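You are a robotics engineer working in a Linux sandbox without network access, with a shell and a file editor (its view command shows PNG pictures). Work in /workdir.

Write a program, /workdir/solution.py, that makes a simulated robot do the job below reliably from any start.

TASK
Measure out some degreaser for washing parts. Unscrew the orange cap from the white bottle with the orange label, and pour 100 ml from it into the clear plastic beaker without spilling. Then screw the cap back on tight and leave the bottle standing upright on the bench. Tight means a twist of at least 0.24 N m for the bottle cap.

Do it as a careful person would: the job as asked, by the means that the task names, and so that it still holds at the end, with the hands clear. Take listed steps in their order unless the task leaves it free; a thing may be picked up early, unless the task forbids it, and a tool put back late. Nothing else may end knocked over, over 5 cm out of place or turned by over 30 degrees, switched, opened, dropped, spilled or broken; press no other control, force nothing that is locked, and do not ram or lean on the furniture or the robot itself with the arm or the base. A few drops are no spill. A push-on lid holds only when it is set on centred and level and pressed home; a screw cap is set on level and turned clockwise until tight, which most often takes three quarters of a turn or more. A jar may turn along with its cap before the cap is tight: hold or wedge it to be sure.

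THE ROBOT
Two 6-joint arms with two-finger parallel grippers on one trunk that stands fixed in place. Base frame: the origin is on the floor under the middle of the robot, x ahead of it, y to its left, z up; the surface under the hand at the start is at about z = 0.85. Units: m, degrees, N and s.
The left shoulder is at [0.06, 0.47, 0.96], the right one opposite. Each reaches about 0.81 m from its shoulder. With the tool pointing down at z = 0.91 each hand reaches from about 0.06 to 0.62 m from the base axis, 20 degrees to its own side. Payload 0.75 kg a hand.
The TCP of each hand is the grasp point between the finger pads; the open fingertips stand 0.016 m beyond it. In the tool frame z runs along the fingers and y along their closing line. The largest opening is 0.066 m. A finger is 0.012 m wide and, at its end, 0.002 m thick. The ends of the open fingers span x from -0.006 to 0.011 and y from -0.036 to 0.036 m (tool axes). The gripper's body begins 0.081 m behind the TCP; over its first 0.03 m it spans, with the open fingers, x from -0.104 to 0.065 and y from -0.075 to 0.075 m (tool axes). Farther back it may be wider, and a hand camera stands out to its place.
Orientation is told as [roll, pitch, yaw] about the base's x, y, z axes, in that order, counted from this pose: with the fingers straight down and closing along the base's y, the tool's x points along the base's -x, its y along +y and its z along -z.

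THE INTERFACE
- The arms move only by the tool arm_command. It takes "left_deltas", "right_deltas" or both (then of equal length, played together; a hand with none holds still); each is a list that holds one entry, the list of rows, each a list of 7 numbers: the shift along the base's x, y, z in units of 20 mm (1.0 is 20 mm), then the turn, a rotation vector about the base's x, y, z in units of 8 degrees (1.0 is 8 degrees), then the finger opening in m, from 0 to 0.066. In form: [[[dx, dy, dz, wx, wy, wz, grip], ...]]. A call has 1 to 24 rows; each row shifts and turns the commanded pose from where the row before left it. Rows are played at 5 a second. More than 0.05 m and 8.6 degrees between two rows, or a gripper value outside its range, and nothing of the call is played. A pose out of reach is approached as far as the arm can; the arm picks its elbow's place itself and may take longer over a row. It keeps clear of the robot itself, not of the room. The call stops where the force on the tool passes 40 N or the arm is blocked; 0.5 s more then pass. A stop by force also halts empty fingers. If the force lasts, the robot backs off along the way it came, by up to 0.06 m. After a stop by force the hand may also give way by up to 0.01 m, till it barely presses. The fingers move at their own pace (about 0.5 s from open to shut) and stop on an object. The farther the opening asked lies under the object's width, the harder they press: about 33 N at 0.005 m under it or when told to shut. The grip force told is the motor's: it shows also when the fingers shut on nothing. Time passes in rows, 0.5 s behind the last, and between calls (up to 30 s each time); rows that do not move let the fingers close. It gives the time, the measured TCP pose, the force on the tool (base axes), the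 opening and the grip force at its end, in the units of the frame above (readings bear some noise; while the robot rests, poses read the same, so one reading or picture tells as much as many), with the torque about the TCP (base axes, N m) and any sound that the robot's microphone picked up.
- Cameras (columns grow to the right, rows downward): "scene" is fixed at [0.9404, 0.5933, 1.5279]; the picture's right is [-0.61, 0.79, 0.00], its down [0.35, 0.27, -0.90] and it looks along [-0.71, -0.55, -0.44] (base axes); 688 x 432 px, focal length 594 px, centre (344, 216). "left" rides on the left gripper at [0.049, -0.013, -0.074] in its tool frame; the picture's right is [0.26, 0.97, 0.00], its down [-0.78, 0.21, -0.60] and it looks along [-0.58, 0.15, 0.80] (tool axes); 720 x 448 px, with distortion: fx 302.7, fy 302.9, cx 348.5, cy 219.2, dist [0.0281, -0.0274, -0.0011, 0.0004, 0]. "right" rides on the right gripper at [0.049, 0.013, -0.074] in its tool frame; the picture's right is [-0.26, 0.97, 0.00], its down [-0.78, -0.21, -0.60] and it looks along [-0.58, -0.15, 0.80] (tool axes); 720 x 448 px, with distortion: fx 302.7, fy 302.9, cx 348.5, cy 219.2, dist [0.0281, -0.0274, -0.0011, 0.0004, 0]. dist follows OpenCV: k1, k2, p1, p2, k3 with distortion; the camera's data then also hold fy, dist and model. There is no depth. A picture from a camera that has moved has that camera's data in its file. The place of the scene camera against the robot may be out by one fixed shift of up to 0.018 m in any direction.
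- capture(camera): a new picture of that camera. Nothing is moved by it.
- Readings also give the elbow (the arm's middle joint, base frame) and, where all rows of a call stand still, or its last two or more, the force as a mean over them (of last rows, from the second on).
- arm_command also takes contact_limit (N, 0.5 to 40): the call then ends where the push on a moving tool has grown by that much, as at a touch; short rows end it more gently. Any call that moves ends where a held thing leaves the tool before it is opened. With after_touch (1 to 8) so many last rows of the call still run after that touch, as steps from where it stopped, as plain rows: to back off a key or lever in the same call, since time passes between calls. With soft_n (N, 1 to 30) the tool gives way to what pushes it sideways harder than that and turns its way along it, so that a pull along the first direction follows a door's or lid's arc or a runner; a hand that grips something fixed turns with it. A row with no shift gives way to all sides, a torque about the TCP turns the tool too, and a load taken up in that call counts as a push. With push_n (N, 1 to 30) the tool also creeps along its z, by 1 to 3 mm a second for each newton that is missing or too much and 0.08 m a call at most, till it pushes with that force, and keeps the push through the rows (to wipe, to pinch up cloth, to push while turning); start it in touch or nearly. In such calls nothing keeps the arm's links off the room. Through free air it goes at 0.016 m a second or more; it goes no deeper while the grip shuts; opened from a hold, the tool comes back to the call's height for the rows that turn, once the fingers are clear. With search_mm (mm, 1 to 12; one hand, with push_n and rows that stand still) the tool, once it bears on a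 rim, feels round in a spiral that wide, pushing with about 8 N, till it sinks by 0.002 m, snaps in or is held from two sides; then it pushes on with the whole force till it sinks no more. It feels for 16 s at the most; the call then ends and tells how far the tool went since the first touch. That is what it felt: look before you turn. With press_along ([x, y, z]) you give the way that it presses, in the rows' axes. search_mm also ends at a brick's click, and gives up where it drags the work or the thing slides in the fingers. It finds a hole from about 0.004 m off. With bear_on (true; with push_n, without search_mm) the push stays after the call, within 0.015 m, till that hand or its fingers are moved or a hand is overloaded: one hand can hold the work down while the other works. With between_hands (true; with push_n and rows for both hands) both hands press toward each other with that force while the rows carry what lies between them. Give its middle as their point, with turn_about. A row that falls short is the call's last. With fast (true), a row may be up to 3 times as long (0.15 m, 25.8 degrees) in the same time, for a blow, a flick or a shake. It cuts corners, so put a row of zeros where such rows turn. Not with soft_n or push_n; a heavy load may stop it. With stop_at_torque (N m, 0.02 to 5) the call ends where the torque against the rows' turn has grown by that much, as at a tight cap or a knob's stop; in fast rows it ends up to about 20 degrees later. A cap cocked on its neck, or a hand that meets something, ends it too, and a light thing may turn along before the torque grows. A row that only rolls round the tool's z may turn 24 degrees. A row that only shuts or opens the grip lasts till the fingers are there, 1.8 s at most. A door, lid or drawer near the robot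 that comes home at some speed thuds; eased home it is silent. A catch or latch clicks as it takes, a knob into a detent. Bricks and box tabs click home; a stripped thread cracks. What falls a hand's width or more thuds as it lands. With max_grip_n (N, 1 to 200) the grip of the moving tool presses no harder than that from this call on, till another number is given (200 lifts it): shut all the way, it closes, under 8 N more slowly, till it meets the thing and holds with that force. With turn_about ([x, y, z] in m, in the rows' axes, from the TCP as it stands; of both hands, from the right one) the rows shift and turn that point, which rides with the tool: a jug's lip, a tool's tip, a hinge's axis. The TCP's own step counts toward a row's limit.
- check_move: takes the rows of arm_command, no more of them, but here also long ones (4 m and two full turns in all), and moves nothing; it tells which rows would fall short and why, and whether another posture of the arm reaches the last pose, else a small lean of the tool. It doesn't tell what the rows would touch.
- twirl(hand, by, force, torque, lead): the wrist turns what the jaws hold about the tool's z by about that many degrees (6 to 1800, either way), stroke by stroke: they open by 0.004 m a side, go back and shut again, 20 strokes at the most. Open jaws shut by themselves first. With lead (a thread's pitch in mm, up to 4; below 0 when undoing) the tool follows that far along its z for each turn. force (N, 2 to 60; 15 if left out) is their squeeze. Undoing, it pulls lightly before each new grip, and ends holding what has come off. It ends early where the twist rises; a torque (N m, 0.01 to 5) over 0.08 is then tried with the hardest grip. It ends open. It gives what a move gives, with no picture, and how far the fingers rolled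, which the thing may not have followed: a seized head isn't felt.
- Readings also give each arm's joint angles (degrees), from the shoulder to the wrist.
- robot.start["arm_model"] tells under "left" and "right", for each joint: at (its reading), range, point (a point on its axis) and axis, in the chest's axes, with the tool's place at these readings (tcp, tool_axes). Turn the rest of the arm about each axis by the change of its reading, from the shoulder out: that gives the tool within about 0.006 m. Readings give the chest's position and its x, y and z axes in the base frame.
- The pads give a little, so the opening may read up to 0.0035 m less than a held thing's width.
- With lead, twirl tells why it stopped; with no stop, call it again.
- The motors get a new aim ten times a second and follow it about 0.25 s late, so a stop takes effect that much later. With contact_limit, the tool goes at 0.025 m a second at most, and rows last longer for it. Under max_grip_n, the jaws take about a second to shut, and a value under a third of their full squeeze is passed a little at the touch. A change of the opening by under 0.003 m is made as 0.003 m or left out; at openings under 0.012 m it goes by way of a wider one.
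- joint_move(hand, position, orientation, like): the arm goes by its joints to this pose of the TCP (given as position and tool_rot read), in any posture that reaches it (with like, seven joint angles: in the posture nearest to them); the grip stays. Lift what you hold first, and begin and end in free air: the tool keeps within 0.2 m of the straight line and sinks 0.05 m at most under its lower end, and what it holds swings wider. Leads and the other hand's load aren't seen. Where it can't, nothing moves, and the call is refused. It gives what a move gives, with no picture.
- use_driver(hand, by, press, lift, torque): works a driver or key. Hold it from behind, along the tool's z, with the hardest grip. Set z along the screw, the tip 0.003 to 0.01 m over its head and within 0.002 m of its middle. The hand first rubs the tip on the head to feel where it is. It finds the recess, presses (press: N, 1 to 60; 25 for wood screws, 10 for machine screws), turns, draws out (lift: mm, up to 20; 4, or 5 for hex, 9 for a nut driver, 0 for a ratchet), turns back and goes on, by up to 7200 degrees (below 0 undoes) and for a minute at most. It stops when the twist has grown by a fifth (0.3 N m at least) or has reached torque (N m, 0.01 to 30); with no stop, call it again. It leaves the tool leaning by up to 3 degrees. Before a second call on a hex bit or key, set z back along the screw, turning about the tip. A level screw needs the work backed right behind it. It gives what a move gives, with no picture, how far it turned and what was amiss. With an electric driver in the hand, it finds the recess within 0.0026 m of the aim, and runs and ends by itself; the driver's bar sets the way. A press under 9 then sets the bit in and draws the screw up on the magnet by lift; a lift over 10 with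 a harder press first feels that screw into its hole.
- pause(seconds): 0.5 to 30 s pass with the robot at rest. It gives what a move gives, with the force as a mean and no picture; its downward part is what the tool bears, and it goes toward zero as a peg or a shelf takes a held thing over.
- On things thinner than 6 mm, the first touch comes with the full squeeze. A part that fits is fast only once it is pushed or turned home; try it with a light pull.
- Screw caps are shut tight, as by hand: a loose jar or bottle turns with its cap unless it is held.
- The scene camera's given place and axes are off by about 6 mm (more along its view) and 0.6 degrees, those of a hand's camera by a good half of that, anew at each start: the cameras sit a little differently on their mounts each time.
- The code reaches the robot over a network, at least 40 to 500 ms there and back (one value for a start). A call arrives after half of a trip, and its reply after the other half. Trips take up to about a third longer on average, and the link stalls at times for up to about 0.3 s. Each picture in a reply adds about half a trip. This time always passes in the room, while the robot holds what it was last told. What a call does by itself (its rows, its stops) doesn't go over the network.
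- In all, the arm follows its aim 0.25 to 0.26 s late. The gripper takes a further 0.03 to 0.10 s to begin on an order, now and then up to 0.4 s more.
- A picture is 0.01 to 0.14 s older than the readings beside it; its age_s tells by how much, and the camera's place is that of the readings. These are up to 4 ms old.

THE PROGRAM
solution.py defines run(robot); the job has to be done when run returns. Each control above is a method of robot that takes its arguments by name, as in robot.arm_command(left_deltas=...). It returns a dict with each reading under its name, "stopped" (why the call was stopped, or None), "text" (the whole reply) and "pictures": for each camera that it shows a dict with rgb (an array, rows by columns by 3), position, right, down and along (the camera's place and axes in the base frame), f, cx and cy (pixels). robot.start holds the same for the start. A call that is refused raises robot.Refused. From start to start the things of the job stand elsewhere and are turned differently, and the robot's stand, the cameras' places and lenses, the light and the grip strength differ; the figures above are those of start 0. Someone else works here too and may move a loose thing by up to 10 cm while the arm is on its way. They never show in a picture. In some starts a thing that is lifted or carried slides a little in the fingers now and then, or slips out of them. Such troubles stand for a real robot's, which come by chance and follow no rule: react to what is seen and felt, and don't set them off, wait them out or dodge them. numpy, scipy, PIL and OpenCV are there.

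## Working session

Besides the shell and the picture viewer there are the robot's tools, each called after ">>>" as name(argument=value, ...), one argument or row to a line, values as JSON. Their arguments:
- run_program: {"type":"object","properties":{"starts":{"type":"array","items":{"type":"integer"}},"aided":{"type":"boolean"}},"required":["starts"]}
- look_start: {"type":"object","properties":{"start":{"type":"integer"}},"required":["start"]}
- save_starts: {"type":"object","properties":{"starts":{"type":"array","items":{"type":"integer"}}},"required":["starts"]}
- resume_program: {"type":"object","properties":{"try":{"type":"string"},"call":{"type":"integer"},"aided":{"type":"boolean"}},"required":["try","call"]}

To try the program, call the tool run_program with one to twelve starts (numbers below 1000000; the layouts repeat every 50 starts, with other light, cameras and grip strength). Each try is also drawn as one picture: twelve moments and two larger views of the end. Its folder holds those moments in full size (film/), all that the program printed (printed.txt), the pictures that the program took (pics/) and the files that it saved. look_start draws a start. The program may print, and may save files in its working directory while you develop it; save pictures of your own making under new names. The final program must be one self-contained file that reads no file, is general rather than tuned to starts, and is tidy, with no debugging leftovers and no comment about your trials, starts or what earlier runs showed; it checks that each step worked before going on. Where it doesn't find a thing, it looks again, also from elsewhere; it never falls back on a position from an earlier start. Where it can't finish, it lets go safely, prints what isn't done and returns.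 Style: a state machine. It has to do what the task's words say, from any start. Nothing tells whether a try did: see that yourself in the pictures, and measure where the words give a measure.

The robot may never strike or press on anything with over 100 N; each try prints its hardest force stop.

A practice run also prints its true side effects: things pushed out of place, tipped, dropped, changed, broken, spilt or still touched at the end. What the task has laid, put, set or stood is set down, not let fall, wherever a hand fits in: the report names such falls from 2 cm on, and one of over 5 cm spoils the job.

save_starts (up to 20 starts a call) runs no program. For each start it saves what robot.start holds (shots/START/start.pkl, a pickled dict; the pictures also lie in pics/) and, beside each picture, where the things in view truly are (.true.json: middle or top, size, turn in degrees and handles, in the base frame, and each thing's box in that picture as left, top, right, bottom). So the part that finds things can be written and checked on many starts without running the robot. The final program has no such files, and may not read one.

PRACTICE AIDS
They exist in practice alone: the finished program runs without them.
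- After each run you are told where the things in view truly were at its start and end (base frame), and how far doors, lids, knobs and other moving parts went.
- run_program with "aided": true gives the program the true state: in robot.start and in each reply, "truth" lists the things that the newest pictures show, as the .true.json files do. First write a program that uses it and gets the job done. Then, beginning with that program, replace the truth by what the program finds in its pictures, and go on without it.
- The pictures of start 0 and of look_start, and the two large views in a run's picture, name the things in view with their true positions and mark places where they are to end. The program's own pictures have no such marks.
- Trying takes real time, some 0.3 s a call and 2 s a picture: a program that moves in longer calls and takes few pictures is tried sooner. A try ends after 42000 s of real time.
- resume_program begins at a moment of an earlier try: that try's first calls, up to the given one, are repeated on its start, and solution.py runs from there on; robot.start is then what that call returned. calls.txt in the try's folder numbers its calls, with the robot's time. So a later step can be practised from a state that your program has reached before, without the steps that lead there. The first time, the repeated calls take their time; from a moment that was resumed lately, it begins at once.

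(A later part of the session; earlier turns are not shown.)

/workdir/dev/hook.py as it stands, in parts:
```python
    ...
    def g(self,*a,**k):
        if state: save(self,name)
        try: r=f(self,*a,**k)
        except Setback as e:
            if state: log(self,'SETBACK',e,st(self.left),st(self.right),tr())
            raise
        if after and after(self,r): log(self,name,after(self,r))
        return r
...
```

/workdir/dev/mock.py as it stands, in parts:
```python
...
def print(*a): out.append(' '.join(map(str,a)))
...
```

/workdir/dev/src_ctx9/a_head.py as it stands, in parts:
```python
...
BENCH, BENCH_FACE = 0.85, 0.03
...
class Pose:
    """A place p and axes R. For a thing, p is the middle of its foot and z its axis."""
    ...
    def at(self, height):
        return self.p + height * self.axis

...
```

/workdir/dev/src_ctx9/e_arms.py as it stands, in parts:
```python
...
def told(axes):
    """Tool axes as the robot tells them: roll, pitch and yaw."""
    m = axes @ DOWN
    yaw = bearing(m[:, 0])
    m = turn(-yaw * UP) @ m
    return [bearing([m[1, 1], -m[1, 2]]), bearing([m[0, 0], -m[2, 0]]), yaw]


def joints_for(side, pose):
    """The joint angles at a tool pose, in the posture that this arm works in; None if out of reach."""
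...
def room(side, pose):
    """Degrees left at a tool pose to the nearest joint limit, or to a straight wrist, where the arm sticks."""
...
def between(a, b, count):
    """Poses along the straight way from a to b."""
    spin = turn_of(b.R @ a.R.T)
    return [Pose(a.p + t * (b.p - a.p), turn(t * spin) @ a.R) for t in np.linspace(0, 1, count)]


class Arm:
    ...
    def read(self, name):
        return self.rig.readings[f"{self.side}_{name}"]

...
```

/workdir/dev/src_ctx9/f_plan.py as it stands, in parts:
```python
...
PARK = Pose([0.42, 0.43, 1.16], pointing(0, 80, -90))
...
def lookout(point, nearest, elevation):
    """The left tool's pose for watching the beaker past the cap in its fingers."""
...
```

>>> run_program(
  starts=[30,31,32,33,34,35,36,37,38,39],
)

```text
start 30: the program ran to its end; ended at 598 s after 348 calls; force stops 14, the hardest at 40 N; side effects: none; picture: runs/054_start30/film.png
truly, at the start (base frame, m): degreaser bottle middle [0.497, -0.025, 0.944], turned -78.0 degrees; wash beaker middle [0.476, -0.226, 0.895], turned -4.0 degrees; bottle cap middle [0.497, -0.025, 1.033], turned -78.0 degrees; yellow harness brake connector middle [0.599, 0.139, 0.865], turned -60.0 degrees; blue-ringed harness throttle connector middle [0.609, 0.153, 0.868], turned -80.0 degrees; green harness display connector middle [0.62, 0.151, 0.876], turned -59.0 degrees; yellow-ringed harness brake connector middle [0.607, 0.178, 0.864], turned -121.0 degrees; wiring harness middle [0.595, 0.189, 0.857], turned 163.0 degrees
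truly, at the end (base frame, m): degreaser bottle middle [0.376, 0.089, 0.944], turned -50.0 degrees; wash beaker middle [0.476, -0.226, 0.895], turned -4.0 degrees; bottle cap middle [0.376, 0.089, 1.034], turned -26.0 degrees; yellow harness brake connector middle [0.599, 0.139, 0.865], turned -60.0 degrees; green harness display connector middle [0.62, 0.151, 0.876], turned -59.0 degrees; yellow-ringed harness brake connector middle [0.607, 0.178, 0.864], turned -121.0 degrees; wiring harness middle [0.595, 0.189, 0.857], turned 163.0 degrees; harness branch middle [0.629, 0.199, 0.869]; harness branch middle [0.632, 0.194, 0.865]; harness cable middle [0.64, 0.169, 0.859]; harness branch middle [0.633, 0.197, 0.858]; harness branch middle [0.639, 0.19, 0.859]; right brake lever middle [0.725, 0.08, 0.865], turned -90.0 degrees; chainring middle [0.747, 0.34, 0.86], turned 95.0 degrees; right barrel adjuster middle [0.728, 0.128, 0.865], turned to 0.0 degrees (shut 0.0, open 1800.0)
truly, parts that move: left brake handle turns from 0 (shut) to 22 (open) degrees: -0 at the start, -0 to -0 on the way, -0 at the end; right brake handle turns from 0 (shut) to 22 (open) degrees: -0 at the start, -0 to -0 on the way, -0 at the end; left barrel adjuster turns from 0 (shut) to 1800 (open) degrees: 0 at the start, 0 to 0 on the way, 0 at the end; right barrel adjuster turns from 0 (shut) to 1800 (open) degrees: 0 at the start, 0 to 0 on the way, 0 at the end; run button slides from 0 (shut) to 4 (open) mm: -0 at the start, -0 to -0 on the way, -0 at the end
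99 take_aim: the left hand does not see the beaker
134 take_aim: the left hand does not see the beaker
150 the bottle has slid in the fingers
174 take_aim: the left hand does not see the beaker
187 the bottle has slid in the fingers
231 take_aim: the left arm was stopped on its way
273 take_aim: the left hand does not see the beaker
290 the bottle has slid in the fingers
344 Not done: the dose is not poured (about 0 ml are in the beaker)

start 31: the program ran to its end; ended at 499 s after 300 calls; force stops 0; side effects: none; picture: runs/054_start31/film.png
truly, at the start (base frame, m): degreaser bottle middle [0.435, 0.127, 0.944], turned 6.0 degrees; wash beaker middle [0.398, -0.142, 0.895], turned -26.0 degrees; bottle cap middle [0.435, 0.127, 1.033], turned 6.0 degrees; microfibre cloth middle [0.38, -0.612, 0.853], its own corners [[0.27, -0.517, 0.854], [0.285, -0.719, 0.853], [0.489, -0.707, 0.855], [0.476, -0.502, 0.856]], 100% lying open; nail brush middle [0.52, -0.47, 0.867], turned -5.0 degrees; lock ring middle [0.55, -0.38, 0.9], turned -90.0 degrees; yellow harness brake connector middle [0.549, 0.139, 0.865], turned -60.0 degrees; wiring harness middle [0.545, 0.189, 0.857], turned 163.0 degrees; yellow-ringed harness brake connector middle [0.557, 0.178, 0.864], turned -121.0 degrees; blue-ringed harness throttle connector middle [0.559, 0.153, 0.868], turned -80.0 degrees; green harness display connector middle [0.57, 0.151, 0.876], turned -59.0 degrees; harness branch middle [0.579, 0.199, 0.869]; harness branch middle [0.582, 0.194, 0.865]; harness branch middle [0.583, 0.197, 0.858]; harness branch middle [0.589, 0.19, 0.859]; harness cable middle [0.59, 0.169, 0.859]
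truly, at the end (base frame, m): degreaser bottle middle [0.37, 0.164, 0.944], turned 3.0 degrees; wash beaker middle [0.398, -0.142, 0.895], turned -26.0 degrees; bottle cap middle [0.37, 0.164, 1.034], turned 86.0 degrees; yellow harness brake connector middle [0.549, 0.139, 0.865], turned -60.0 degrees; blue-ringed harness throttle connector middle [0.559, 0.153, 0.868], turned -80.0 degrees; green harness display connector middle [0.57, 0.151, 0.876], turned -59.0 degrees; yellow-ringed harness brake connector middle [0.557, 0.178, 0.864], turned -121.0 degrees; wiring harness middle [0.545, 0.189, 0.857], turned 163.0 degrees; harness branch middle [0.579, 0.199, 0.869]; harness branch middle [0.582, 0.194, 0.865]; harness cable middle [0.59, 0.169, 0.859]; harness main connector middle [0.594, 0.138, 0.856], turned 56.0 degrees; harness branch middle [0.583, 0.197, 0.858]; harness branch middle [0.589, 0.19, 0.859]; right brake handle middle [0.613, 0.056, 0.862], turned to -0.0 degrees (shut 0.0, open 22.0); brake lever lead middle [0.649, 0.008, 0.855]
truly, parts that move: right brake handle turns from 0 (shut) to 22 (open) degrees: -0 at the start, -0 to -0 on the way, -0 at the end; left brake handle turns from 0 (shut) to 22 (open) degrees: -0 at the start, -0 to -0 on the way, -0 at the end; right barrel adjuster turns from 0 (shut) to 1800 (open) degrees: 0 at the start, 0 to 0 on the way, 0 at the end
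195 the bottle has slid in the fingers
251 the cap has not taken its thread
300 Done: about 99 ml poured, cap tight, bottle standing

start 32: the program ran to its end; ended at 402 s after 323 calls; force stops 0; side effects: none; picture: runs/054_start32/film.png
truly, at the start (base frame, m): degreaser bottle middle [0.499, 0.196, 0.944], turned 71.0 degrees; wash beaker middle [0.482, -0.249, 0.895], turned -8.0 degrees; bottle cap middle [0.499, 0.196, 1.033], turned 71.0 degrees; yellow harness brake connector middle [0.599, 0.189, 0.865], turned -60.0 degrees; wiring harness middle [0.595, 0.239, 0.857], turned 163.0 degrees; green harness display connector middle [0.62, 0.201, 0.876], turned -59.0 degrees; harness branch middle [0.629, 0.249, 0.869]; harness branch middle [0.632, 0.244, 0.865]
truly, at the end (base frame, m): degreaser bottle middle [0.403, 0.158, 0.944], turned 70.0 degrees; wash beaker middle [0.482, -0.249, 0.895], turned -8.0 degrees; bottle cap middle [0.403, 0.158, 1.034], turned -71.0 degrees; yellow harness brake connector middle [0.599, 0.189, 0.865], turned -60.0 degrees; blue-ringed harness throttle connector middle [0.609, 0.203, 0.868], turned -80.0 degrees; green harness display connector middle [0.62, 0.201, 0.876], turned -59.0 degrees; yellow-ringed harness brake connector middle [0.607, 0.228, 0.864], turned -121.0 degrees; test lead plug middle [0.591, 0.566, 0.855], turned 96.0 degrees; wiring harness middle [0.595, 0.239, 0.857], turned 163.0 degrees; right brake handle middle [0.663, 0.106, 0.862], turned to -0.0 degrees (shut 0.0, open 22.0); harness main connector middle [0.644, 0.188, 0.856], turned 56.0 degrees; harness branch middle [0.629, 0.249, 0.869]; harness cable middle [0.64, 0.219, 0.859]; harness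 branch middle [0.632, 0.244, 0.865]; harness branch middle [0.633, 0.247, 0.858]; harness branch middle [0.639, 0.24, 0.859]
truly, parts that move: left brake handle turns from 0 (shut) to 22 (open) degrees: -0 at the start, -0 to -0 on the way, -0 at the end; right brake handle turns from 0 (shut) to 22 (open) degrees: -0 at the start, -0 to -0 on the way, -0 at the end; right barrel adjuster turns from 0 (shut) to 1800 (open) degrees: 0 at the start, 0 to 0 on the way, 0 at the end
322 Done: about 100 ml poured, cap tight, bottle standing

start 33: the program ran to its end; ended at 383 s after 295 calls; force stops 0; side effects: none; picture: runs/054_start33/film.png
truly, at the start (base frame, m): degreaser bottle middle [0.489, 0.162, 0.944], turned -136.0 degrees; wash beaker middle [0.378, -0.167, 0.895], turned -71.0 degrees; bottle cap middle [0.489, 0.162, 1.033], turned -136.0 degrees; microfibre cloth middle [0.38, -0.512, 0.853], its own corners [[0.27, -0.417, 0.854], [0.285, -0.619, 0.853], [0.489, -0.607, 0.855], [0.476, -0.402, 0.856]], 100% lying open; yellow harness brake connector middle [0.549, 0.239, 0.865], turned -60.0 degrees; nail brush middle [0.52, -0.37, 0.867], turned -5.0 degrees; blue-ringed harness throttle connector middle [0.559, 0.253, 0.868], turned -80.0 degrees; green harness display connector middle [0.57, 0.251, 0.876], turned -59.0 degrees; yellow-ringed harness brake connector middle [0.557, 0.278, 0.864], turned -121.0 degrees; wiring harness middle [0.545, 0.289, 0.857], turned 163.0 degrees; sponge middle [0.48, -0.68, 0.866]; harness branch middle [0.579, 0.299, 0.869]; harness branch middle [0.582, 0.294, 0.865]; harness cable middle [0.59, 0.269, 0.859]; harness main connector middle [0.594, 0.238, 0.856],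 turned 56.0 degrees; harness branch middle [0.583, 0.297, 0.858]
truly, at the end (base frame, m): degreaser bottle middle [0.398, 0.141, 0.944], turned -133.0 degrees; wash beaker middle [0.378, -0.167, 0.895], turned -71.0 degrees; bottle cap middle [0.398, 0.141, 1.034], turned -5.0 degrees; yellow harness brake connector middle [0.549, 0.239, 0.865], turned -60.0 degrees; harness branch middle [0.579, 0.299, 0.869]; wiring harness middle [0.545, 0.289, 0.857], turned 163.0 degrees; yellow-ringed harness brake connector middle [0.557, 0.278, 0.864], turned -121.0 degrees; blue-ringed harness throttle connector middle [0.559, 0.253, 0.868], turned -80.0 degrees; green harness display connector middle [0.57, 0.251, 0.876], turned -59.0 degrees; harness branch middle [0.582, 0.294, 0.865]; right brake handle middle [0.613, 0.156, 0.862], turned to -0.0 degrees (shut 0.0, open 22.0); harness branch middle [0.583, 0.297, 0.858]; left brake handle middle [0.633, 0.038, 0.862], turned to -0.0 degrees (shut 0.0, open 22.0); harness branch middle [0.589, 0.29, 0.859]; harness cable middle [0.59, 0.269, 0.859]; harness main connector middle [0.594, 0.238, 0.856], turned 56.0 degrees
truly, parts that move: left brake handle turns from 0 (shut) to 22 (open) degrees: -0 at the start, -0 to -0 on the way, -0 at the end; right brake handle turns from 0 (shut) to 22 (open) degrees: -0 at the start, -0 to -0 on the way, -0 at the end
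295 Done: about 101 ml poured, cap tight, bottle standing

start 34: the program ran to its end; ended at 393 s after 272 calls; force stops 0; side effects: none; picture: runs/054_start34/film.png
truly, at the start (base frame, m): degreaser bottle middle [0.411, 0.045, 0.944], turned 97.0 degrees; wash beaker middle [0.519, -0.08, 0.895], turned -134.0 degrees; bottle cap middle [0.411, 0.045, 1.033], turned 97.0 degrees; yellow harness brake connector middle [0.649, 0.239, 0.865], turned -60.0 degrees
truly, at the end (base frame, m): degreaser bottle middle [0.413, 0.158, 0.944], turned 103.0 degrees; wash beaker middle [0.519, -0.08, 0.895], turned -134.0 degrees; bottle cap middle [0.413, 0.158, 1.034], turned 169.0 degrees; yellow harness brake connector middle [0.649, 0.239, 0.865], turned -60.0 degrees; wiring harness middle [0.645, 0.289, 0.857], turned 163.0 degrees; yellow-ringed harness brake connector middle [0.657, 0.278, 0.864], turned -121.0 degrees; harness branch middle [0.679, 0.299, 0.869]; green harness display connector middle [0.67, 0.251, 0.876], turned -59.0 degrees; harness branch middle [0.682, 0.294, 0.865]; test lead plug middle [0.641, 0.616, 0.855], turned 96.0 degrees; harness branch middle [0.683, 0.297, 0.858]; harness branch middle [0.689, 0.29, 0.859]; right brake handle middle [0.713, 0.155, 0.862], turned to -0.0 degrees (shut 0.0, open 22.0); harness cable middle [0.69, 0.268, 0.859]; harness main connector middle [0.694, 0.237, 0.856], turned 56.0 degrees; left brake handle middle [0.733, 0.037, 0.862], turned to -0.0 degrees (shut 0.0, open 22.0)
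truly, parts that move: left brake handle turns from 0 (shut) to 22 (open) degrees: -0 at the start, -0 to -0 on the way, -0 at the end; right brake handle turns from 0 (shut) to 22 (open) degrees: -0 at the start, -0 to -0 on the way, -0 at the end; left barrel adjuster turns from 0 (shut) to 1800 (open) degrees: 0 at the start, 0 to 0 on the way, 0 at the end
272 Done: about 101 ml poured, cap tight, bottle standing

start 35: the program ran to its end; ended at 381 s after 293 calls; force stops 0; side effects: none; picture: runs/054_start35/film.png
truly, at the start (base frame, m): degreaser bottle middle [0.439, 0.017, 0.944], turned -79.0 degrees; wash beaker middle [0.339, -0.143, 0.895], turned -101.0 degrees; bottle cap middle [0.439, 0.017, 1.033], turned -79.0 degrees; yellow harness brake connector middle [0.549, 0.189, 0.865], turned -60.0 degrees; blue-ringed harness throttle connector middle [0.559, 0.203, 0.868], turned -80.0 degrees; green harness display connector middle [0.57, 0.201, 0.876], turned -59.0 degrees; yellow-ringed harness brake connector middle [0.557, 0.228, 0.864], turned -121.0 degrees; wiring harness middle [0.545, 0.239, 0.857], turned 163.0 degrees; lock ring middle [0.55, -0.33, 0.9], turned -90.0 degrees; harness branch middle [0.579, 0.249, 0.869]; right brake handle middle [0.613, 0.106, 0.862], turned to -0.0 degrees (shut 0.0, open 22.0); harness branch middle [0.582, 0.244, 0.865]; harness cable middle [0.59, 0.219, 0.859]; harness branch middle [0.583, 0.247, 0.858]; harness branch middle [0.589, 0.24, 0.859]
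truly, at the end (base frame, m): degreaser bottle middle [0.367, 0.125, 0.944], turned -35.0 degrees; wash beaker middle [0.339, -0.143, 0.895], turned -101.0 degrees; bottle cap middle [0.367, 0.125, 1.034], turned 34.0 degrees; right brake handle middle [0.613, 0.106, 0.862], turned to -0.0 degrees (shut 0.0, open 22.0); left brake handle middle [0.633, -0.012, 0.862], turned to -0.0 degrees (shut 0.0, open 22.0); chainring middle [0.697, 0.39, 0.86], turned 95.0 degrees; brake lever lead middle [0.649, 0.058, 0.855]; left brake lever middle [0.652, 0.052, 0.865], turned -90.0 degrees; right brake lever middle [0.675, 0.13, 0.865], turned -90.0 degrees; right barrel adjuster middle [0.678, 0.178, 0.865], turned to 0.0 degrees (shut 0.0, open 1800.0); left barrel adjuster middle [0.702, 0.062, 0.865], turned to 0.0 degrees (shut 0.0, open 1800.0)
truly, parts that move: right brake handle turns from 0 (shut) to 22 (open) degrees: -0 at the start, -0 to -0 on the way, -0 at the end; left brake handle turns from 0 (shut) to 22 (open) degrees: -0 at the start, -0 to -0 on the way, -0 at the end; left barrel adjuster turns from 0 (shut) to 1800 (open) degrees: 0 at the start, 0 to 0 on the way, 0 at the end; right barrel adjuster turns from 0 (shut) to 1800 (open) degrees: 0 at the start, 0 to 0 on the way, 0 at the end
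246 the cap has not taken its thread
293 Done: about 100 ml poured, cap tight, bottle standing

start 36: the program ran to its end; ended at 348 s after 254 calls; force stops 0; side effects: none; picture: runs/054_start36/film.png
truly, at the start (base frame, m): degreaser bottle middle [0.487, 0.023, 0.944], turned 25.0 degrees; wash beaker middle [0.324, -0.176, 0.895], turned 122.0 degrees; bottle cap middle [0.487, 0.023, 1.033], turned 25.0 degrees; yellow harness brake connector middle [0.549, 0.139, 0.865], turned -60.0 degrees; lock ring middle [0.55, -0.38, 0.9], turned -90.0 degrees; blue-ringed harness throttle connector middle [0.559, 0.153, 0.868], turned -80.0 degrees; green harness display connector middle [0.57, 0.151, 0.876], turned -59.0 degrees; yellow-ringed harness brake connector middle [0.557, 0.178, 0.864], turned -121.0 degrees; wiring harness middle [0.545, 0.189, 0.857], turned 163.0 degrees; harness branch middle [0.579, 0.199, 0.869]; harness branch middle [0.582, 0.194, 0.865]; harness cable middle [0.59, 0.168, 0.859]; harness branch middle [0.583, 0.197, 0.858]; left brake handle middle [0.633, -0.062, 0.862], turned to -0.0 degrees (shut 0.0, open 22.0); right brake handle middle [0.613, 0.055, 0.862], turned to -0.0 degrees (shut 0.0, open 22.0)
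truly, at the end (base frame, m): degreaser bottle middle [0.381, 0.136, 0.944], turned 51.0 degrees; wash beaker middle [0.324, -0.176, 0.895], turned 122.0 degrees; bottle cap middle [0.381, 0.136, 1.034], turned 119.0 degrees; yellow harness brake connector middle [0.549, 0.139, 0.865], turned -60.0 degrees; blue-ringed harness throttle connector middle [0.559, 0.153, 0.868], turned -80.0 degrees; green harness display connector middle [0.57, 0.151, 0.876], turned -59.0 degrees; right brake handle middle [0.613, 0.055, 0.862], turned to -0.0 degrees (shut 0.0, open 22.0); harness cable middle [0.59, 0.168, 0.859]; left brake handle middle [0.633, -0.062, 0.862], turned to -0.0 degrees (shut 0.0, open 22.0); brake lever lead middle [0.649, 0.008, 0.855]; left brake lever middle [0.652, 0.002, 0.865], turned -90.0 degrees; right brake lever middle [0.675, 0.08, 0.865], turned -90.0 degrees; left brake plug middle [0.668, 0.026, 0.854], turned 26.0 degrees; chainring middle [0.697, 0.34, 0.86], turned 95.0 degrees; brake lever lead middle [0.693, 0.072, 0.855]; left barrel adjuster middle [0.702, 0.012, 0.865], turned to 0.0 degrees (shut 0.0, open 1800.0)
truly, parts that move: left brake handle turns from 0 (shut) to 22 (open) degrees: -0 at the start, -0 to -0 on the way, -0 at the end; right brake handle turns from 0 (shut) to 22 (open) degrees: -0 at the start, -0 to -0 on the way, -0 at the end; right barrel adjuster turns from 0 (shut) to 1800 (open) degrees: 0 at the start, 0 to 0 on the way, 0 at the end; left barrel adjuster turns from 0 (shut) to 1800 (open) degrees: 0 at the start, 0 to 0 on the way, 0 at the end
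254 Done: about 98 ml poured, cap tight, bottle standing

start 37: the program ran to its end; ended at 424 s after 264 calls; force stops 0; side effects: none; picture: runs/054_start37/film.png
truly, at the start (base frame, m): degreaser bottle middle [0.505, 0.183, 0.944], turned -53.0 degrees; wash beaker middle [0.367, -0.029, 0.895], turned -74.0 degrees; bottle cap middle [0.505, 0.183, 1.033], turned -53.0 degrees; microfibre cloth middle [0.43, -0.512, 0.853], its own corners [[0.32, -0.417, 0.854], [0.335, -0.619, 0.853], [0.539, -0.607, 0.855], [0.526, -0.402, 0.856]], 100% lying open; nail brush middle [0.57, -0.37, 0.867], turned -5.0 degrees; yellow harness brake connector middle [0.599, 0.239, 0.865], turned -60.0 degrees; blue-ringed harness throttle connector middle [0.609, 0.253, 0.868], turned -80.0 degrees; sponge middle [0.53, -0.68, 0.866]; green harness display connector middle [0.62, 0.251, 0.876], turned -59.0 degrees; yellow-ringed harness brake connector middle [0.607, 0.278, 0.864], turned -121.0 degrees; wiring harness middle [0.595, 0.289, 0.857], turned 163.0 degrees
truly, at the end (base frame, m): degreaser bottle middle [0.354, 0.179, 0.944], turned -59.0 degrees; wash beaker middle [0.367, -0.029, 0.895], turned -74.0 degrees; bottle cap middle [0.354, 0.179, 1.034], turned -6.0 degrees; harness cable middle [0.64, 0.269, 0.859]; right brake handle middle [0.663, 0.156, 0.862], turned to -0.0 degrees (shut 0.0, open 22.0)
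truly, parts that move: left brake handle turns from 0 (shut) to 22 (open) degrees: -0 at the start, -0 to -0 on the way, -0 at the end; right brake handle turns from 0 (shut) to 22 (open) degrees: -0 at the start, -0 to -0 on the way, -0 at the end; left barrel adjuster turns from 0 (shut) to 1800 (open) degrees: 0 at the start, 0 to 0 on the way, 0 at the end
264 Done: about 98 ml poured, cap tight, bottle standing

start 38: the program ran to its end; ended at 380 s after 302 calls; force stops 0; side effects: none; picture: runs/054_start38/film.png
truly, at the start (base frame, m): degreaser bottle middle [0.409, -0.029, 0.944], turned 12.0 degrees; wash beaker middle [0.529, -0.291, 0.895], turned -111.0 degrees; bottle cap middle [0.409, -0.029, 1.033], turned 12.0 degrees
truly, at the end (base frame, m): degreaser bottle middle [0.401, 0.154, 0.944], turned 24.0 degrees; wash beaker middle [0.529, -0.291, 0.895], turned -111.0 degrees; bottle cap middle [0.401, 0.154, 1.034], turned -157.0 degrees; yellow harness brake connector middle [0.649, 0.139, 0.865], turned -60.0 degrees; blue-ringed harness throttle connector middle [0.659, 0.153, 0.868], turned -80.0 degrees; green harness display connector middle [0.67, 0.151, 0.876], turned -59.0 degrees; wiring harness middle [0.645, 0.189, 0.857], turned 163.0 degrees; yellow-ringed harness brake connector middle [0.657, 0.178, 0.864], turned -121.0 degrees; harness branch middle [0.679, 0.199, 0.869]; harness branch middle [0.682, 0.194, 0.865]; harness cable middle [0.69, 0.169, 0.859]; harness branch middle [0.683, 0.197, 0.858]; harness branch middle [0.689, 0.19, 0.859]; right brake handle middle [0.713, 0.056, 0.862], turned to -0.0 degrees (shut 0.0, open 22.0)
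truly, parts that move: left brake handle turns from 0 (shut) to 22 (open) degrees: -0 at the start, -0 to -0 on the way, -0 at the end; right brake handle turns from 0 (shut) to 22 (open) degrees: -0 at the start, -0 to -0 on the way, -0 at the end; left barrel adjuster turns from 0 (shut) to 1800 (open) degrees: 0 at the start, 0 to 0 on the way, 0 at the end; right barrel adjuster turns from 0 (shut) to 1800 (open) degrees: 0 at the start, 0 to 0 on the way, 0 at the end
301 Done: about 100 ml poured, cap tight, bottle standing

start 39: the program ran to its end; ended at 378 s after 311 calls; force stops 0; side effects: none; picture: runs/054_start39/film.png
truly, at the start (base frame, m): degreaser bottle middle [0.48, -0.047, 0.944], turned -65.0 degrees; wash beaker middle [0.312, -0.084, 0.895], turned 72.0 degrees; bottle cap middle [0.48, -0.047, 1.033], turned -65.0 degrees; lock ring middle [0.55, -0.33, 0.9], turned -90.0 degrees; yellow harness brake connector middle [0.549, 0.189, 0.865], turned -60.0 degrees; blue-ringed harness throttle connector middle [0.559, 0.203, 0.868], turned -80.0 degrees; green harness display connector middle [0.57, 0.201, 0.876], turned -59.0 degrees; yellow-ringed harness brake connector middle [0.557, 0.228, 0.864], turned -121.0 degrees; nail brush middle [0.52, -0.42, 0.867], turned -5.0 degrees; wiring harness middle [0.545, 0.239, 0.857], turned 163.0 degrees; harness branch middle [0.579, 0.249, 0.869]; harness branch middle [0.582, 0.244, 0.865]; harness main connector middle [0.594, 0.187, 0.856], turned 56.0 degrees; right brake handle middle [0.613, 0.105, 0.862], turned to -0.0 degrees (shut 0.0, open 22.0); harness cable middle [0.59, 0.218, 0.859]
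truly, at the end (base frame, m): degreaser bottle middle [0.34, 0.153, 0.944], turned -98.0 degrees; wash beaker middle [0.312, -0.084, 0.895], turned 72.0 degrees; bottle cap middle [0.34, 0.153, 1.034], turned -18.0 degrees; yellow harness brake connector middle [0.549, 0.189, 0.865], turned -60.0 degrees; blue-ringed harness throttle connector middle [0.559, 0.203, 0.868], turned -80.0 degrees; green harness display connector middle [0.57, 0.201, 0.876], turned -59.0 degrees; harness branch middle [0.579, 0.249, 0.869]; wiring harness middle [0.545, 0.239, 0.857], turned 163.0 degrees; yellow-ringed harness brake connector middle [0.557, 0.228, 0.864], turned -121.0 degrees; harness branch middle [0.582, 0.244, 0.865]; harness branch middle [0.583, 0.247, 0.858]; harness branch middle [0.589, 0.24, 0.859]; right brake handle middle [0.613, 0.105, 0.862], turned to -0.0 degrees (shut 0.0, open 22.0); harness main connector middle [0.594, 0.187, 0.856], turned 56.0 degrees; harness cable middle [0.59, 0.218, 0.859]; chainring middle [0.697, 0.39, 0.86], turned 95.0 degrees
truly, parts that move: right brake handle turns from 0 (shut) to 22 (open) degrees: -0 at the start, -0 to -0 on the way, -0 at the end; left brake handle turns from 0 (shut) to 22 (open) degrees: -0 at the start, -0 to -0 on the way, -0 at the end; left barrel adjuster turns from 0 (shut) to 1800 (open) degrees: 0 at the start, 0 to 0 on the way, 0 at the end
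311 Done: about 98 ml poured, cap tight, bottle standing
```

```bash
cd /workdir; sed -n '/== .* carry/,$p' runs/054_start30/log.txt | cut -c1-330 | head -70
```

```text
== 83 t=121.6 carry
[85 t=123.6] look_round [ 0.4823 -0.2479  0.9506] to_room=[-0.0134  0.0199  0.    ] bench=0.8616 edge=0.294 gap=0.094 
[90 t=130.9] lift right p=[0.3936 0.1165 0.9646] aim-p=[-1. -1. 48.] w=0.0629 q=[63.4, 40.0, 0.0, 87.3, 17.1, -37.1, -8.3]
[92 t=135.5] haul right p=[0.3869 0.1058 1.1046] aim-p=[ -6. -11.  43.] w=0.0629 q=[63.5, 25.1, 0.0, 83.9, 30.5, -20.5, -23.6]
[96 t=145.1] haul right p=[ 0.4804 -0.2603  1.0937] aim-p=[0. 0. 8.] w=0.0629 q=[45.5, 0.9, 0.0, 122.1, 65.9, -57.1, -50.3]
== 96 t=145.1 take_aim
  [97] !! joint_move ['stops so far: 1, the hardest at 40 N', 'stopped (left hand): the force on the tool passed its limit at 40 N (the readings are from after the stop); the commanded pose is now the measured one']
[99 t=148.9] SETBACK the left hand does not see the beaker left p=[0.4666 0.2279 1.1096] aim-p=[-149. -266.  -25.] w=0.0318 q=[34.8, 35.5, 0.0, 27.4, -11.2, 121.8, 10.1] right p=[ 0.4805 -0.2602  1.0933] aim-p=[ 0. -0.  9.] w=0.0629 q=[45.5, 1.0, 0.0, 122.1, 66.0, -57.1, -50.0] 
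PRINT take_aim: the left hand does not see the beaker
== 99 t=148.9 take_stock
== 99 t=148.9 put_back
  [100] !! arm_command ['left hand out of reach, approached as far as the arm can: row 11 (row 11: joint 5 at its end (1 is at the shoulder); short by 0.009 m and 0.0 degrees)', 'stops so far: 2, the hardest at 40 N', 'stopped in row 12 (left hand): the force on the tool passed its limit at 40 N (the readings are from after the 
  [101] !! joint_move ['stops so far: 3, the hardest at 40 N', 'stopped (left hand): the force on the tool passed its limit at 40 N (the readings are from after the stop); the commanded pose is now the measured one']
== 101 t=154.5 bring
[102 t=154.5] look_round [ 0.4822 -0.2479  0.9506] to_room=[-0.0134  0.0199  0.    ] bench=0.8616 edge=0.294 gap=0.094 
[102 t=154.5] haul right p=[ 0.4805 -0.2606  1.0921] aim-p=[ 0.  0. 10.] w=0.0629 q=[45.5, 1.0, 0.0, 122.2, 66.0, -57.1, -49.7]
[105 t=166.9] haul right p=[0.393  0.1173 1.0734] aim-p=[ 1.  1. 23.] w=0.0625 q=[63.6, 30.2, 0.0, 83.1, 25.0, -26.4, -17.3]
[106 t=169.9] haul right p=[0.3925 0.1175 0.9987] aim-p=[ 2. -0. 15.] w=0.0625 q=[63.7, 37.5, 0.0, 86.7, 18.2, -37.2, -9.4]
   land from right p=[0.3925 0.1175 0.9987] aim-p=[ 2. -0. 15.] w=0.0625  to right p=[0.3919 0.1162 0.9463] aim-p=[2. 1. 2.] w=0.0625 q=[
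[117 t=183.6] note_standing held=88.2 b=[0.3876 0.1244 0.8581] right p=[0.3919 0.1162 0.9463] aim-p=[2. 1. 2.] w=0.0625 q=[63.7, 43.9, 0.0, 87.2, 15.7, -44.8, -6.4] 
== 117 t=183.6 bring
[118 t=183.6] look_round [ 0.4823 -0.2479  0.9506] to_room=[-0.0134  0.0199  0.    ] bench=0.8616 edge=0.294 gap=0.094 
== 118 t=183.6 carry
  !! refused joint_move was refused: it found no way there; nothing moved
  [119] !! arm_command ['left hand out of reach, approached as far as the arm can: row 1 (row 1: the arm is stretched; short by 0.002 m and 11.0 degrees)', 'stops so far: 4, the hardest at 40 N', 'stopped in row 2 (left hand): the force on the tool passed its limit at 40 N (the readings are from after the stop); the commanded po
[121 t=192.0] look_round [ 0.4823 -0.2479  0.9506] to_room=[-0.0134  0.0199  0.    ] bench=0.8616 edge=0.294 gap=0.094 
[125 t=197.9] lift right p=[0.3923 0.1178 0.9598] aim-p=[ 2. -1. 36.] w=0.0625 q=[63.7, 41.1, 0.0, 87.1, 17.5, -38.9, -8.8]
[127 t=202.7] haul right p=[0.386  0.1059 1.1046] aim-p=[-4. -9. 27.] w=0.0625 q=[63.8, 25.3, 0.0, 84.3, 30.2, -22.4, -23.1]
[131 t=212.0] haul right p=[ 0.4802 -0.2614  1.0955] aim-p=[ 1.  2. -8.] w=0.0618 q=[45.4, 0.7, 0.0, 122.2, 65.6, -57.3, -50.0]
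== 131 t=212.0 take_aim
  [132] !! joint_move ['stops so far: 5, the hardest at 40 N', 'stopped (left hand): the force on the tool passed its limit at 40 N (the readings are from after the stop); the commanded pose is now the measured one']
[134 t=215.9] SETBACK the left hand does not see the beaker left p=[0.4692 0.23   1.1187] aim-p=[-152. -268.  -34.] w=0.0318 q=[34.4, 35.1, 0.0, 26.1, -11.2, 121.5, 11.7] right p=[ 0.4802 -0.2619  1.0942] aim-p=[ 1.  2. -7.] w=0.0618 q=[45.4, 0.8, 0.0, 122.3, 65.9, -57.3, -50.2] 
PRINT take_aim: the left hand does not see the beaker
== 134 t=215.9 take_stock
== 134 t=215.9 put_back
  [135] !! arm_command ['left hand out of reach, approached as far as the arm can: row 10 (row 10: joint 5 at its end (1 is at the shoulder); short by 0.006 m and 0.0 degrees)', 'stops so far: 6, the hardest at 40 N', 'stopped in row 11 (left hand): the force on the tool passed its limit at 40 N (the readings are from after the 
== 136 t=222.2 bring
[137 t=222.2] look_round [ 0.4822 -0.2479  0.9506] to_room=[-0.0134  0.0199  0.    ] bench=0.8616 edge=0.294 gap=0.094 
[137 t=222.2] haul right p=[ 0.4802 -0.2621  1.0928] aim-p=[ 1.  2. -6.] w=0.0618 q=[45.4, 0.9, 0.0, 122.4, 66.0, -57.2, -49.8]
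[140 t=232.8] haul right p=[0.3931 0.1187 1.068 ] aim-p=[-0.  2. 11.] w=0.0614 q=[63.6, 30.7, 0.0, 83.0, 24.6, -26.2, -17.0]
[142 t=236.9] haul right p=[0.3932 0.1178 0.991 ] aim-p=[ 1.  1. -1.] w=0.0614 q=[63.5, 38.4, 0.0, 86.7, 17.2, -37.8, -8.5]
   land from right p=[0.3932 0.1178 0.991 ] aim-p=[ 1.  1. -1.] w=0.0614  to right p=[0.3928 0.1151 0.9513] aim-p=[  2.   4. -10.] w=0.06
[150 t=246.8] note_standing held=93.2 b=[0.388  0.1234 0.8581] right p=[0.3928 0.1151 0.9513] aim-p=[  2.   4. -10.] w=0.0614 q=[63.5, 43.0, 0.0, 87.6, 15.2, -43.9, -6.1] 
== 150 t=246.8 regrip
PRINT the bottle has slid in the fingers
[152 t=248.1] find_hold ('h=89.8 at=[ 0.5  0.2 -6.5] lean=-4.8 side=0.2', array([0.97, 0.86, 0.97])) was h=93.2 at=[0. 0. 0.] lean=0.0 side=-0.0 w 0.0614 0.0633
[159 t=261.1] note_standing held=92.7 b=[0.3872 0.1223 0.8581] right p=[0.3925 0.1158 0.9508] aim-p=[ 2.  2. 13.] w=0.0633 q=[63.4, 42.7, 0.0, 87.5, 15.1, -42.4, -6.5] 
== 159 t=261.1 bring
[160 t=261.1] look_round [ 0.4823 -0.2479  0.9506] to_room=[-0.0134  0.0199  0.    ] bench=0.8616 edge=0.294 gap=0.093 
== 160 t=261.1 carry
[162 t=264.1] look_round [ 0.4823 -0.2479  0.9506] to_room=[-0.0134  0.0199  0.    ] bench=0.8616 edge=0.294 gap=0.093 
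[165 t=268.7] lift right p=[0.3933 0.1152 0.9726] aim-p=[ 1.  2. 27.] w=0.0644 q=[63.3, 39.5, 0.0, 87.6, 16.4, -38.2, -7.9]
[167 t=273.6] haul right p=[0.3876 0.1046 1.1089] aim-p=[-5. -7. 30.] w=0.0625 q=[63.3, 24.9, 0.0, 84.3, 27.8, -21.6, -21.2]
[171 t=283.0] haul right p=[ 0.4808 -0.2625  1.1036] aim-p=[ 1.  3. -9.] w=0.0614 q=[45.2, -0.1, 0.0, 121.6, 66.2, -56.7, -50.9]
== 171 t=283.0 take_aim
  [172] !! joint_move ['stops so far: 7, the hardest at 40 N', 'stopped (left hand): the force on the tool passed its limit at 40 N (the readings are from after the stop); the commanded pose is now the measured one']
[174 t=286.9] SETBACK the left hand does not see the beaker left p=[0.4669 0.2306 1.1108] aim-p=[-149. -269.  -26.] w=0.0318 q=[34.3, 35.2, 0.0, 27.7, -10.8, 121.8, 11.6] right p=[ 0.4808 -0.2622  1.1021] aim-p=[ 1.  2. -7.] w=0.0614 q=[45.2, 0.0, 0.0, 121.7, 66.2, -56.6, -50.6] 
PRINT take_aim: the left hand does not see the beaker
== 174 t=286.9 take_stock
== 174 t=286.9 put_back
  [175] !! arm_command ['left hand out of reach, approached as far as the arm can: row 12 (row 12: joint 5 at its end (1 is at the shoulder); short by 0.02 m and 0.0 degrees)', 'stops so far: 8, the hardest at 40 N', 'stopped in row 13 (left hand): the force on the tool passed its limit at 40 N (the readings are from after the s
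  [176] !! joint_move ['stops so far: 9, the hardest at 40 N', 'stopped (left hand): the force on the tool passed its limit at 40 N (the readings are from after the stop); the commanded pose is now the measured one']
== 176 t=293.1 bring
[177 t=293.1] look_round [ 0.4822 -0.2478  0.9506] to_room=[-0.0134  0.0199  0.    ] bench=0.8616 edge=0.294 gap=0.093 
[177 t=293.1] haul right p=[ 0.4805 -0.2626  1.1007] aim-p=[ 1.  3. -6.] w=0.0614 q=[45.3, 0.0, 0.0, 121.8, 66.2, -56.6, -50.6]
[180 t=303.3] haul right p=[0.3927 0.1168 1.079 ] aim-p=[2. 6. 3.] w=0.0614 q=[63.5, 29.7, 0.0, 83.0, 24.5, -25.7, -17.1]
[181 t=306.4] haul right p=[0.3917 0.1172 1.0011] aim-p=[ 3.  4. -3.] w=0.0614 q=[63.5, 37.0, 0.0, 87.0, 17.3, -36.6, -8.8]
   land from right p=[0.3917 0.1172 1.0011] aim-p=[ 3.  4. -3.] w=0.0614  to right p=[0.3924 0.1168 0.9788] aim-p=[  3.   5. -17.] w=0.06
[187 t=313.7] note_standing held=120.7 b=[0.3859 0.1286 0.8581] right p=[0.3924 0.1168 0.9788] aim-p=[  3.   5. -17.] w=0.0614 q=[63.6, 40.0, 0.0, 87.2, 16.5, -41.0, -7.3] 
== 187 t=313.7 regrip
```

View /workdir/runs/054_start30/film.png

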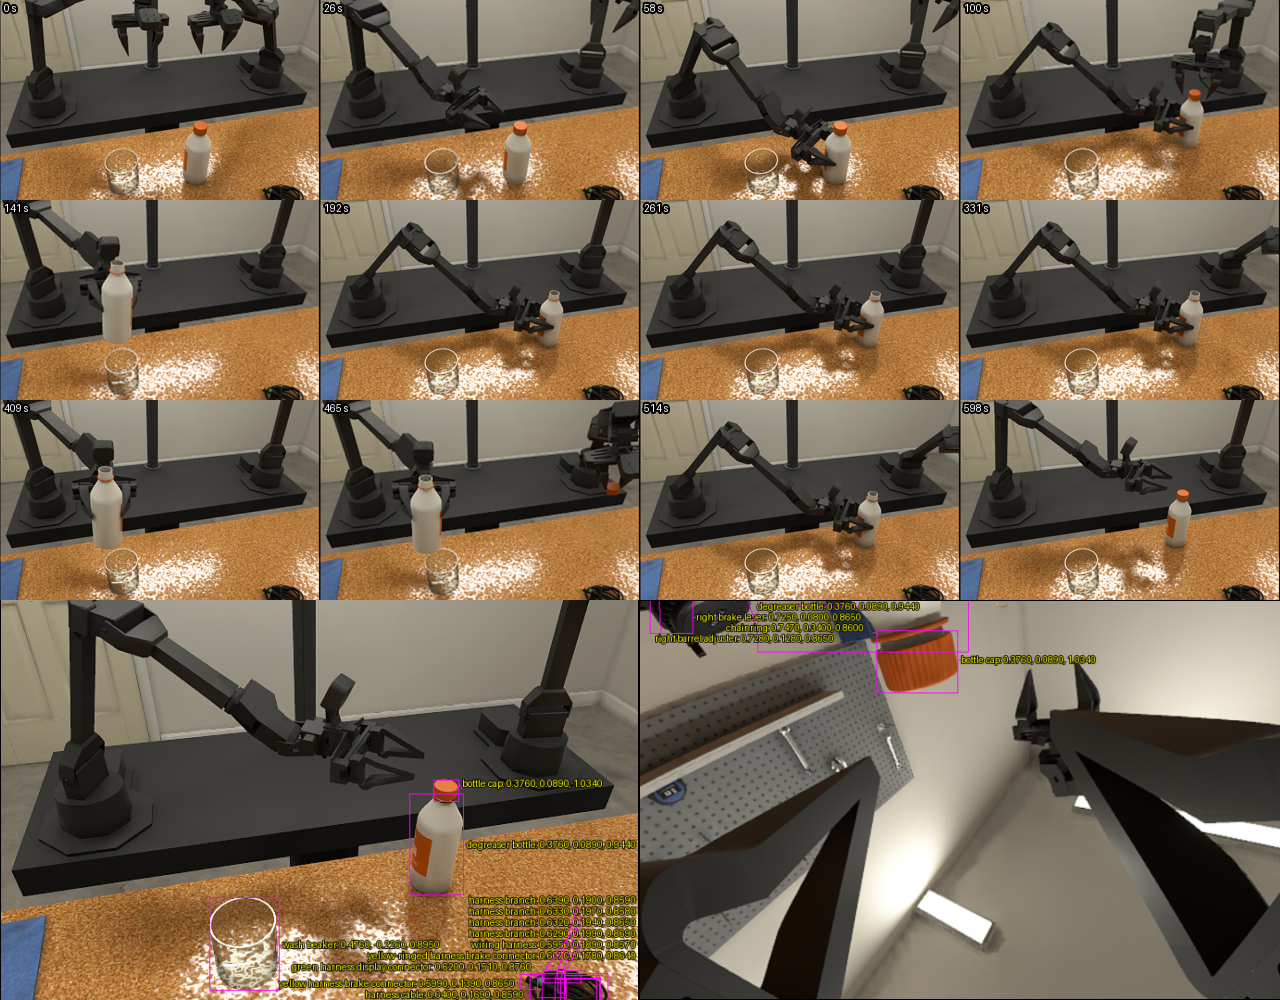

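```bash
cd /workdir && sed -n '/== 187 /,$p' runs/054_start30/log.txt | grep -E "!!|SETBACK|==" | cut -c1-420 | head -40; cat > /tmp/t.py <<'EOF'
import glob
exec(''.join(open(f).read() for f in sorted(glob.glob('/workdir/src/*.py'))))
np.set_printoptions(precision=3,suppress=True,linewidth=200)
st=eval(open('runs/054_start30/state_96.txt').read()); j=st['job']; r=st['readings']
print(r['left_position'],r['left_tool_rot'],r['left_joint angles'])
b=Pose([*(j['beaker_at']+j['to_room'])[:2],BENCH]); g=lookout(b.at(.075),.37,36)
print('park',joints_for('left',PARK),'goal',g.p,told(g.R),joints_for('left',g),room('left',g))
for p in between(PARK,g,11): print(p.p,joints_for('left',p))
EOF
python /tmp/t.py; head -c 600 runs/054_start30/calls.txt; ls runs/054_start30 | head -60 | tr '\n' ' '
```

```text
== 187 t=313.7 regrip
== 195 t=330.2 bring
== 196 t=330.2 carry
  [197] !! joint_move ['stops so far: 10, the hardest at 40 N', 'stopped (left hand): the force on the tool passed its limit at 40 N (the readings are from after the stop); the commanded pose is now the measured one']
== 208 t=354.1 take_aim
  !! refused joint_move was refused: it found no way there; nothing moved
  [231] !! arm_command ['left hand out of reach, approached as far as the arm can: row 5 (row 5: the arm is stretched; short by 0.007 m and 2.0 degrees)', 'stops so far: 10, the hardest at 40 N']
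[231 t=390.9] SETBACK the left arm was stopped on its way left p=[ 0.4626 -0.0387  1.1153] aim-p=[0. 0. 0.] w=0.0318 q=[51.5, 44.0, 0.0, 19.5, 0.3, 76.3, -103.1] right p=[ 0.4744 -0.3464  1.0372] aim-p=[3. 3. 1.] w=0.0614 q=[32.7, -0.8, 0.0, 138.9, 45.4, -57.6, -87.4] 
== 231 t=390.9 take_stock
== 236 t=399.0 put_back
  !! refused joint_move was refused: it found no way there; nothing moved
== 239 t=409.1 bring
== 256 t=437.3 bring
== 257 t=437.3 carry
== 270 t=462.8 take_aim
  [271] !! joint_move ['stops so far: 11, the hardest at 40 N', 'stopped (left hand): the force on the tool passed its limit at 40 N (the readings are from after the stop); the commanded pose is now the measured one']
[273 t=466.6] SETBACK the left hand does not see the beaker left p=[0.4675 0.2298 1.1102] aim-p=[-150. -268.  -26.] w=0.0318 q=[34.4, 35.5, 0.0, 27.3, -10.8, 121.8, 10.8] right p=[ 0.481  -0.2614  1.1109] aim-p=[4. 5. 1.] w=0.0614 q=[45.3, -0.9, 0.0, 120.6, 67.5, -55.6, -53.3] 
== 273 t=466.6 take_stock
== 273 t=466.6 put_back
  [274] !! arm_command ['left hand out of reach, approached as far as the arm can: row 11 (row 11: joint 5 at its end (1 is at the shoulder); short by 0.021 m and 0.0 degrees)', 'stops so far: 12, the hardest at 40 N', 'stopped in row 11 (left hand): the force on the tool passed its limit at 40 N (the readings are from after the stop); the commanded pose is now the measured one']
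  [275] !! joint_move ['stops so far: 13, the hardest at 40 N', 'stopped (left hand): the force on the tool passed its limit at 40 N (the readings are from after the stop); the commanded pose is now the measured one']
== 275 t=472.0 bring
== 290 t=498.5 regrip
== 298 t=513.5 bring
== 299 t=513.5 offer
  !! refused joint_move was refused: it found no way there; nothing moved
  [300] !! arm_command ['left hand out of reach, approached as far as the arm can: row 1 (row 1: the arm is stretched; short by 0.001 m and 16.0 degrees)', 'stops so far: 14, the hardest at 40 N', 'stopped in row 2 (left hand): the force on the tool passed its limit at 40 N (the readings are from after the stop); the commanded pose is now the measured one']
== 308 t=529.8 seat
== 323 t=552.7 tighten
  [327] !! arm_command ['stops so far: 14, the hardest at 40 N', 'stopped in row 19 (left hand): the torque grew by the amount asked; the commanded pose is now the measured one']
== 330 t=572.6 let_go
[0.4243, 0.4292, 1.1494] [-8.1, -0.3, 90.0] [7.1, -1.6, 0.0, 75.0, -1.3, 98.5, 96.7]
park [ 7.011 -3.257  0.    74.981 -1.227 98.347 96.727] goal [ 0.317 -0.038  1.085] [36.95663658298218, 8.185076363117084, -143.52154643070563] [ 68.467  19.686   0.     66.377 -17.766  60.27  -73.62 ] 44.37709338415942
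[0.42 0.43 1.16] [ 7.011 -3.257  0.    74.981 -1.227 98.347 96.727]
[0.41  0.383 1.152] [ 13.099  -3.601   0.     76.809   1.527  97.556 115.349]
[0.399 0.336 1.145] [ 19.14   -3.772   0.     78.69    4.296  95.037 133.755]
[0.389 0.29  1.137] [ 25.253  -3.717   0.     80.55    6.526  90.896 151.902]
[0.379 0.243 1.13 ] [ 31.527  -3.295   0.     82.203   7.755  85.421 169.887]
[0.369 0.196 1.122] [  37.984   -2.297    0.      83.366    7.607   79.061 -172.046]
[0.358 0.149 1.115] [  44.56    -0.477    0.      83.673    5.776   72.431 -153.546]
[0.348 0.102 1.107] [  51.103    2.413    0.      82.693    2.051   66.319 -134.272]
[0.338 0.056 1.1  ] [  57.403    6.593    0.      79.928   -3.547   61.651 -114.114]
[0.328 0.009 1.092] [ 63.247  12.259   0.     74.78  -10.516  59.371 -93.508]
[ 0.317 -0.038  1.085] [ 68.467  19.686   0.     66.377 -17.766  60.27  -73.62 ]
1 2.0 s joint_move
2 2.4 s capture
3 7.1 s joint_move
4 8.8 s arm_command
5 10.4 s arm_command
6 11.7 s pause
7 12.2 s capture
8 13.1 s capture
9 15.8 s arm_command
10 16.8 s arm_command
11 18.2 s pause
12 18.6 s capture
13 20.1 s capture
14 22.4 s arm_command
15 23.5 s arm_command
16 24.5 s arm_command
17 25.9 s pause
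18 26.2 s capture
19 29.2 s arm_command
20 30.4 s arm_command
21 31.8 s pause
22 32.1 s capture
23 34.1 s arm_command
24 35.1 s arm_command
25 36.2 s arm_command
26 37.2 s arm_command
27 38.2 s arm_command
28 39.3 s arm_command
29 40.6 s pause
30 41.0 s capture
31 42.5 s arm_comcalls.txt film film.png log.txt pics printed.txt solution.py state_0.txt state_101.txt state_117.txt state_118.txt state_12.txt state_131.txt state_134.txt state_136.txt state_150.txt state_159.txt state_160.txt state_171.txt state_174.txt state_176.txt state_187.txt state_195.txt state_196.txt state_2.txt state_208.txt state_231.txt state_236.txt state_239.txt state_256.txt state_257.txt state_270.txt state_273.txt state_275.txt state_290.txt state_298.txt state_299.txt state_308.txt state_323.txt state_330.txt state_37.txt state_42.txt state_54.txt state_55.txt state_59.txt state_83.txt state_96.txt state_99.txt 
```

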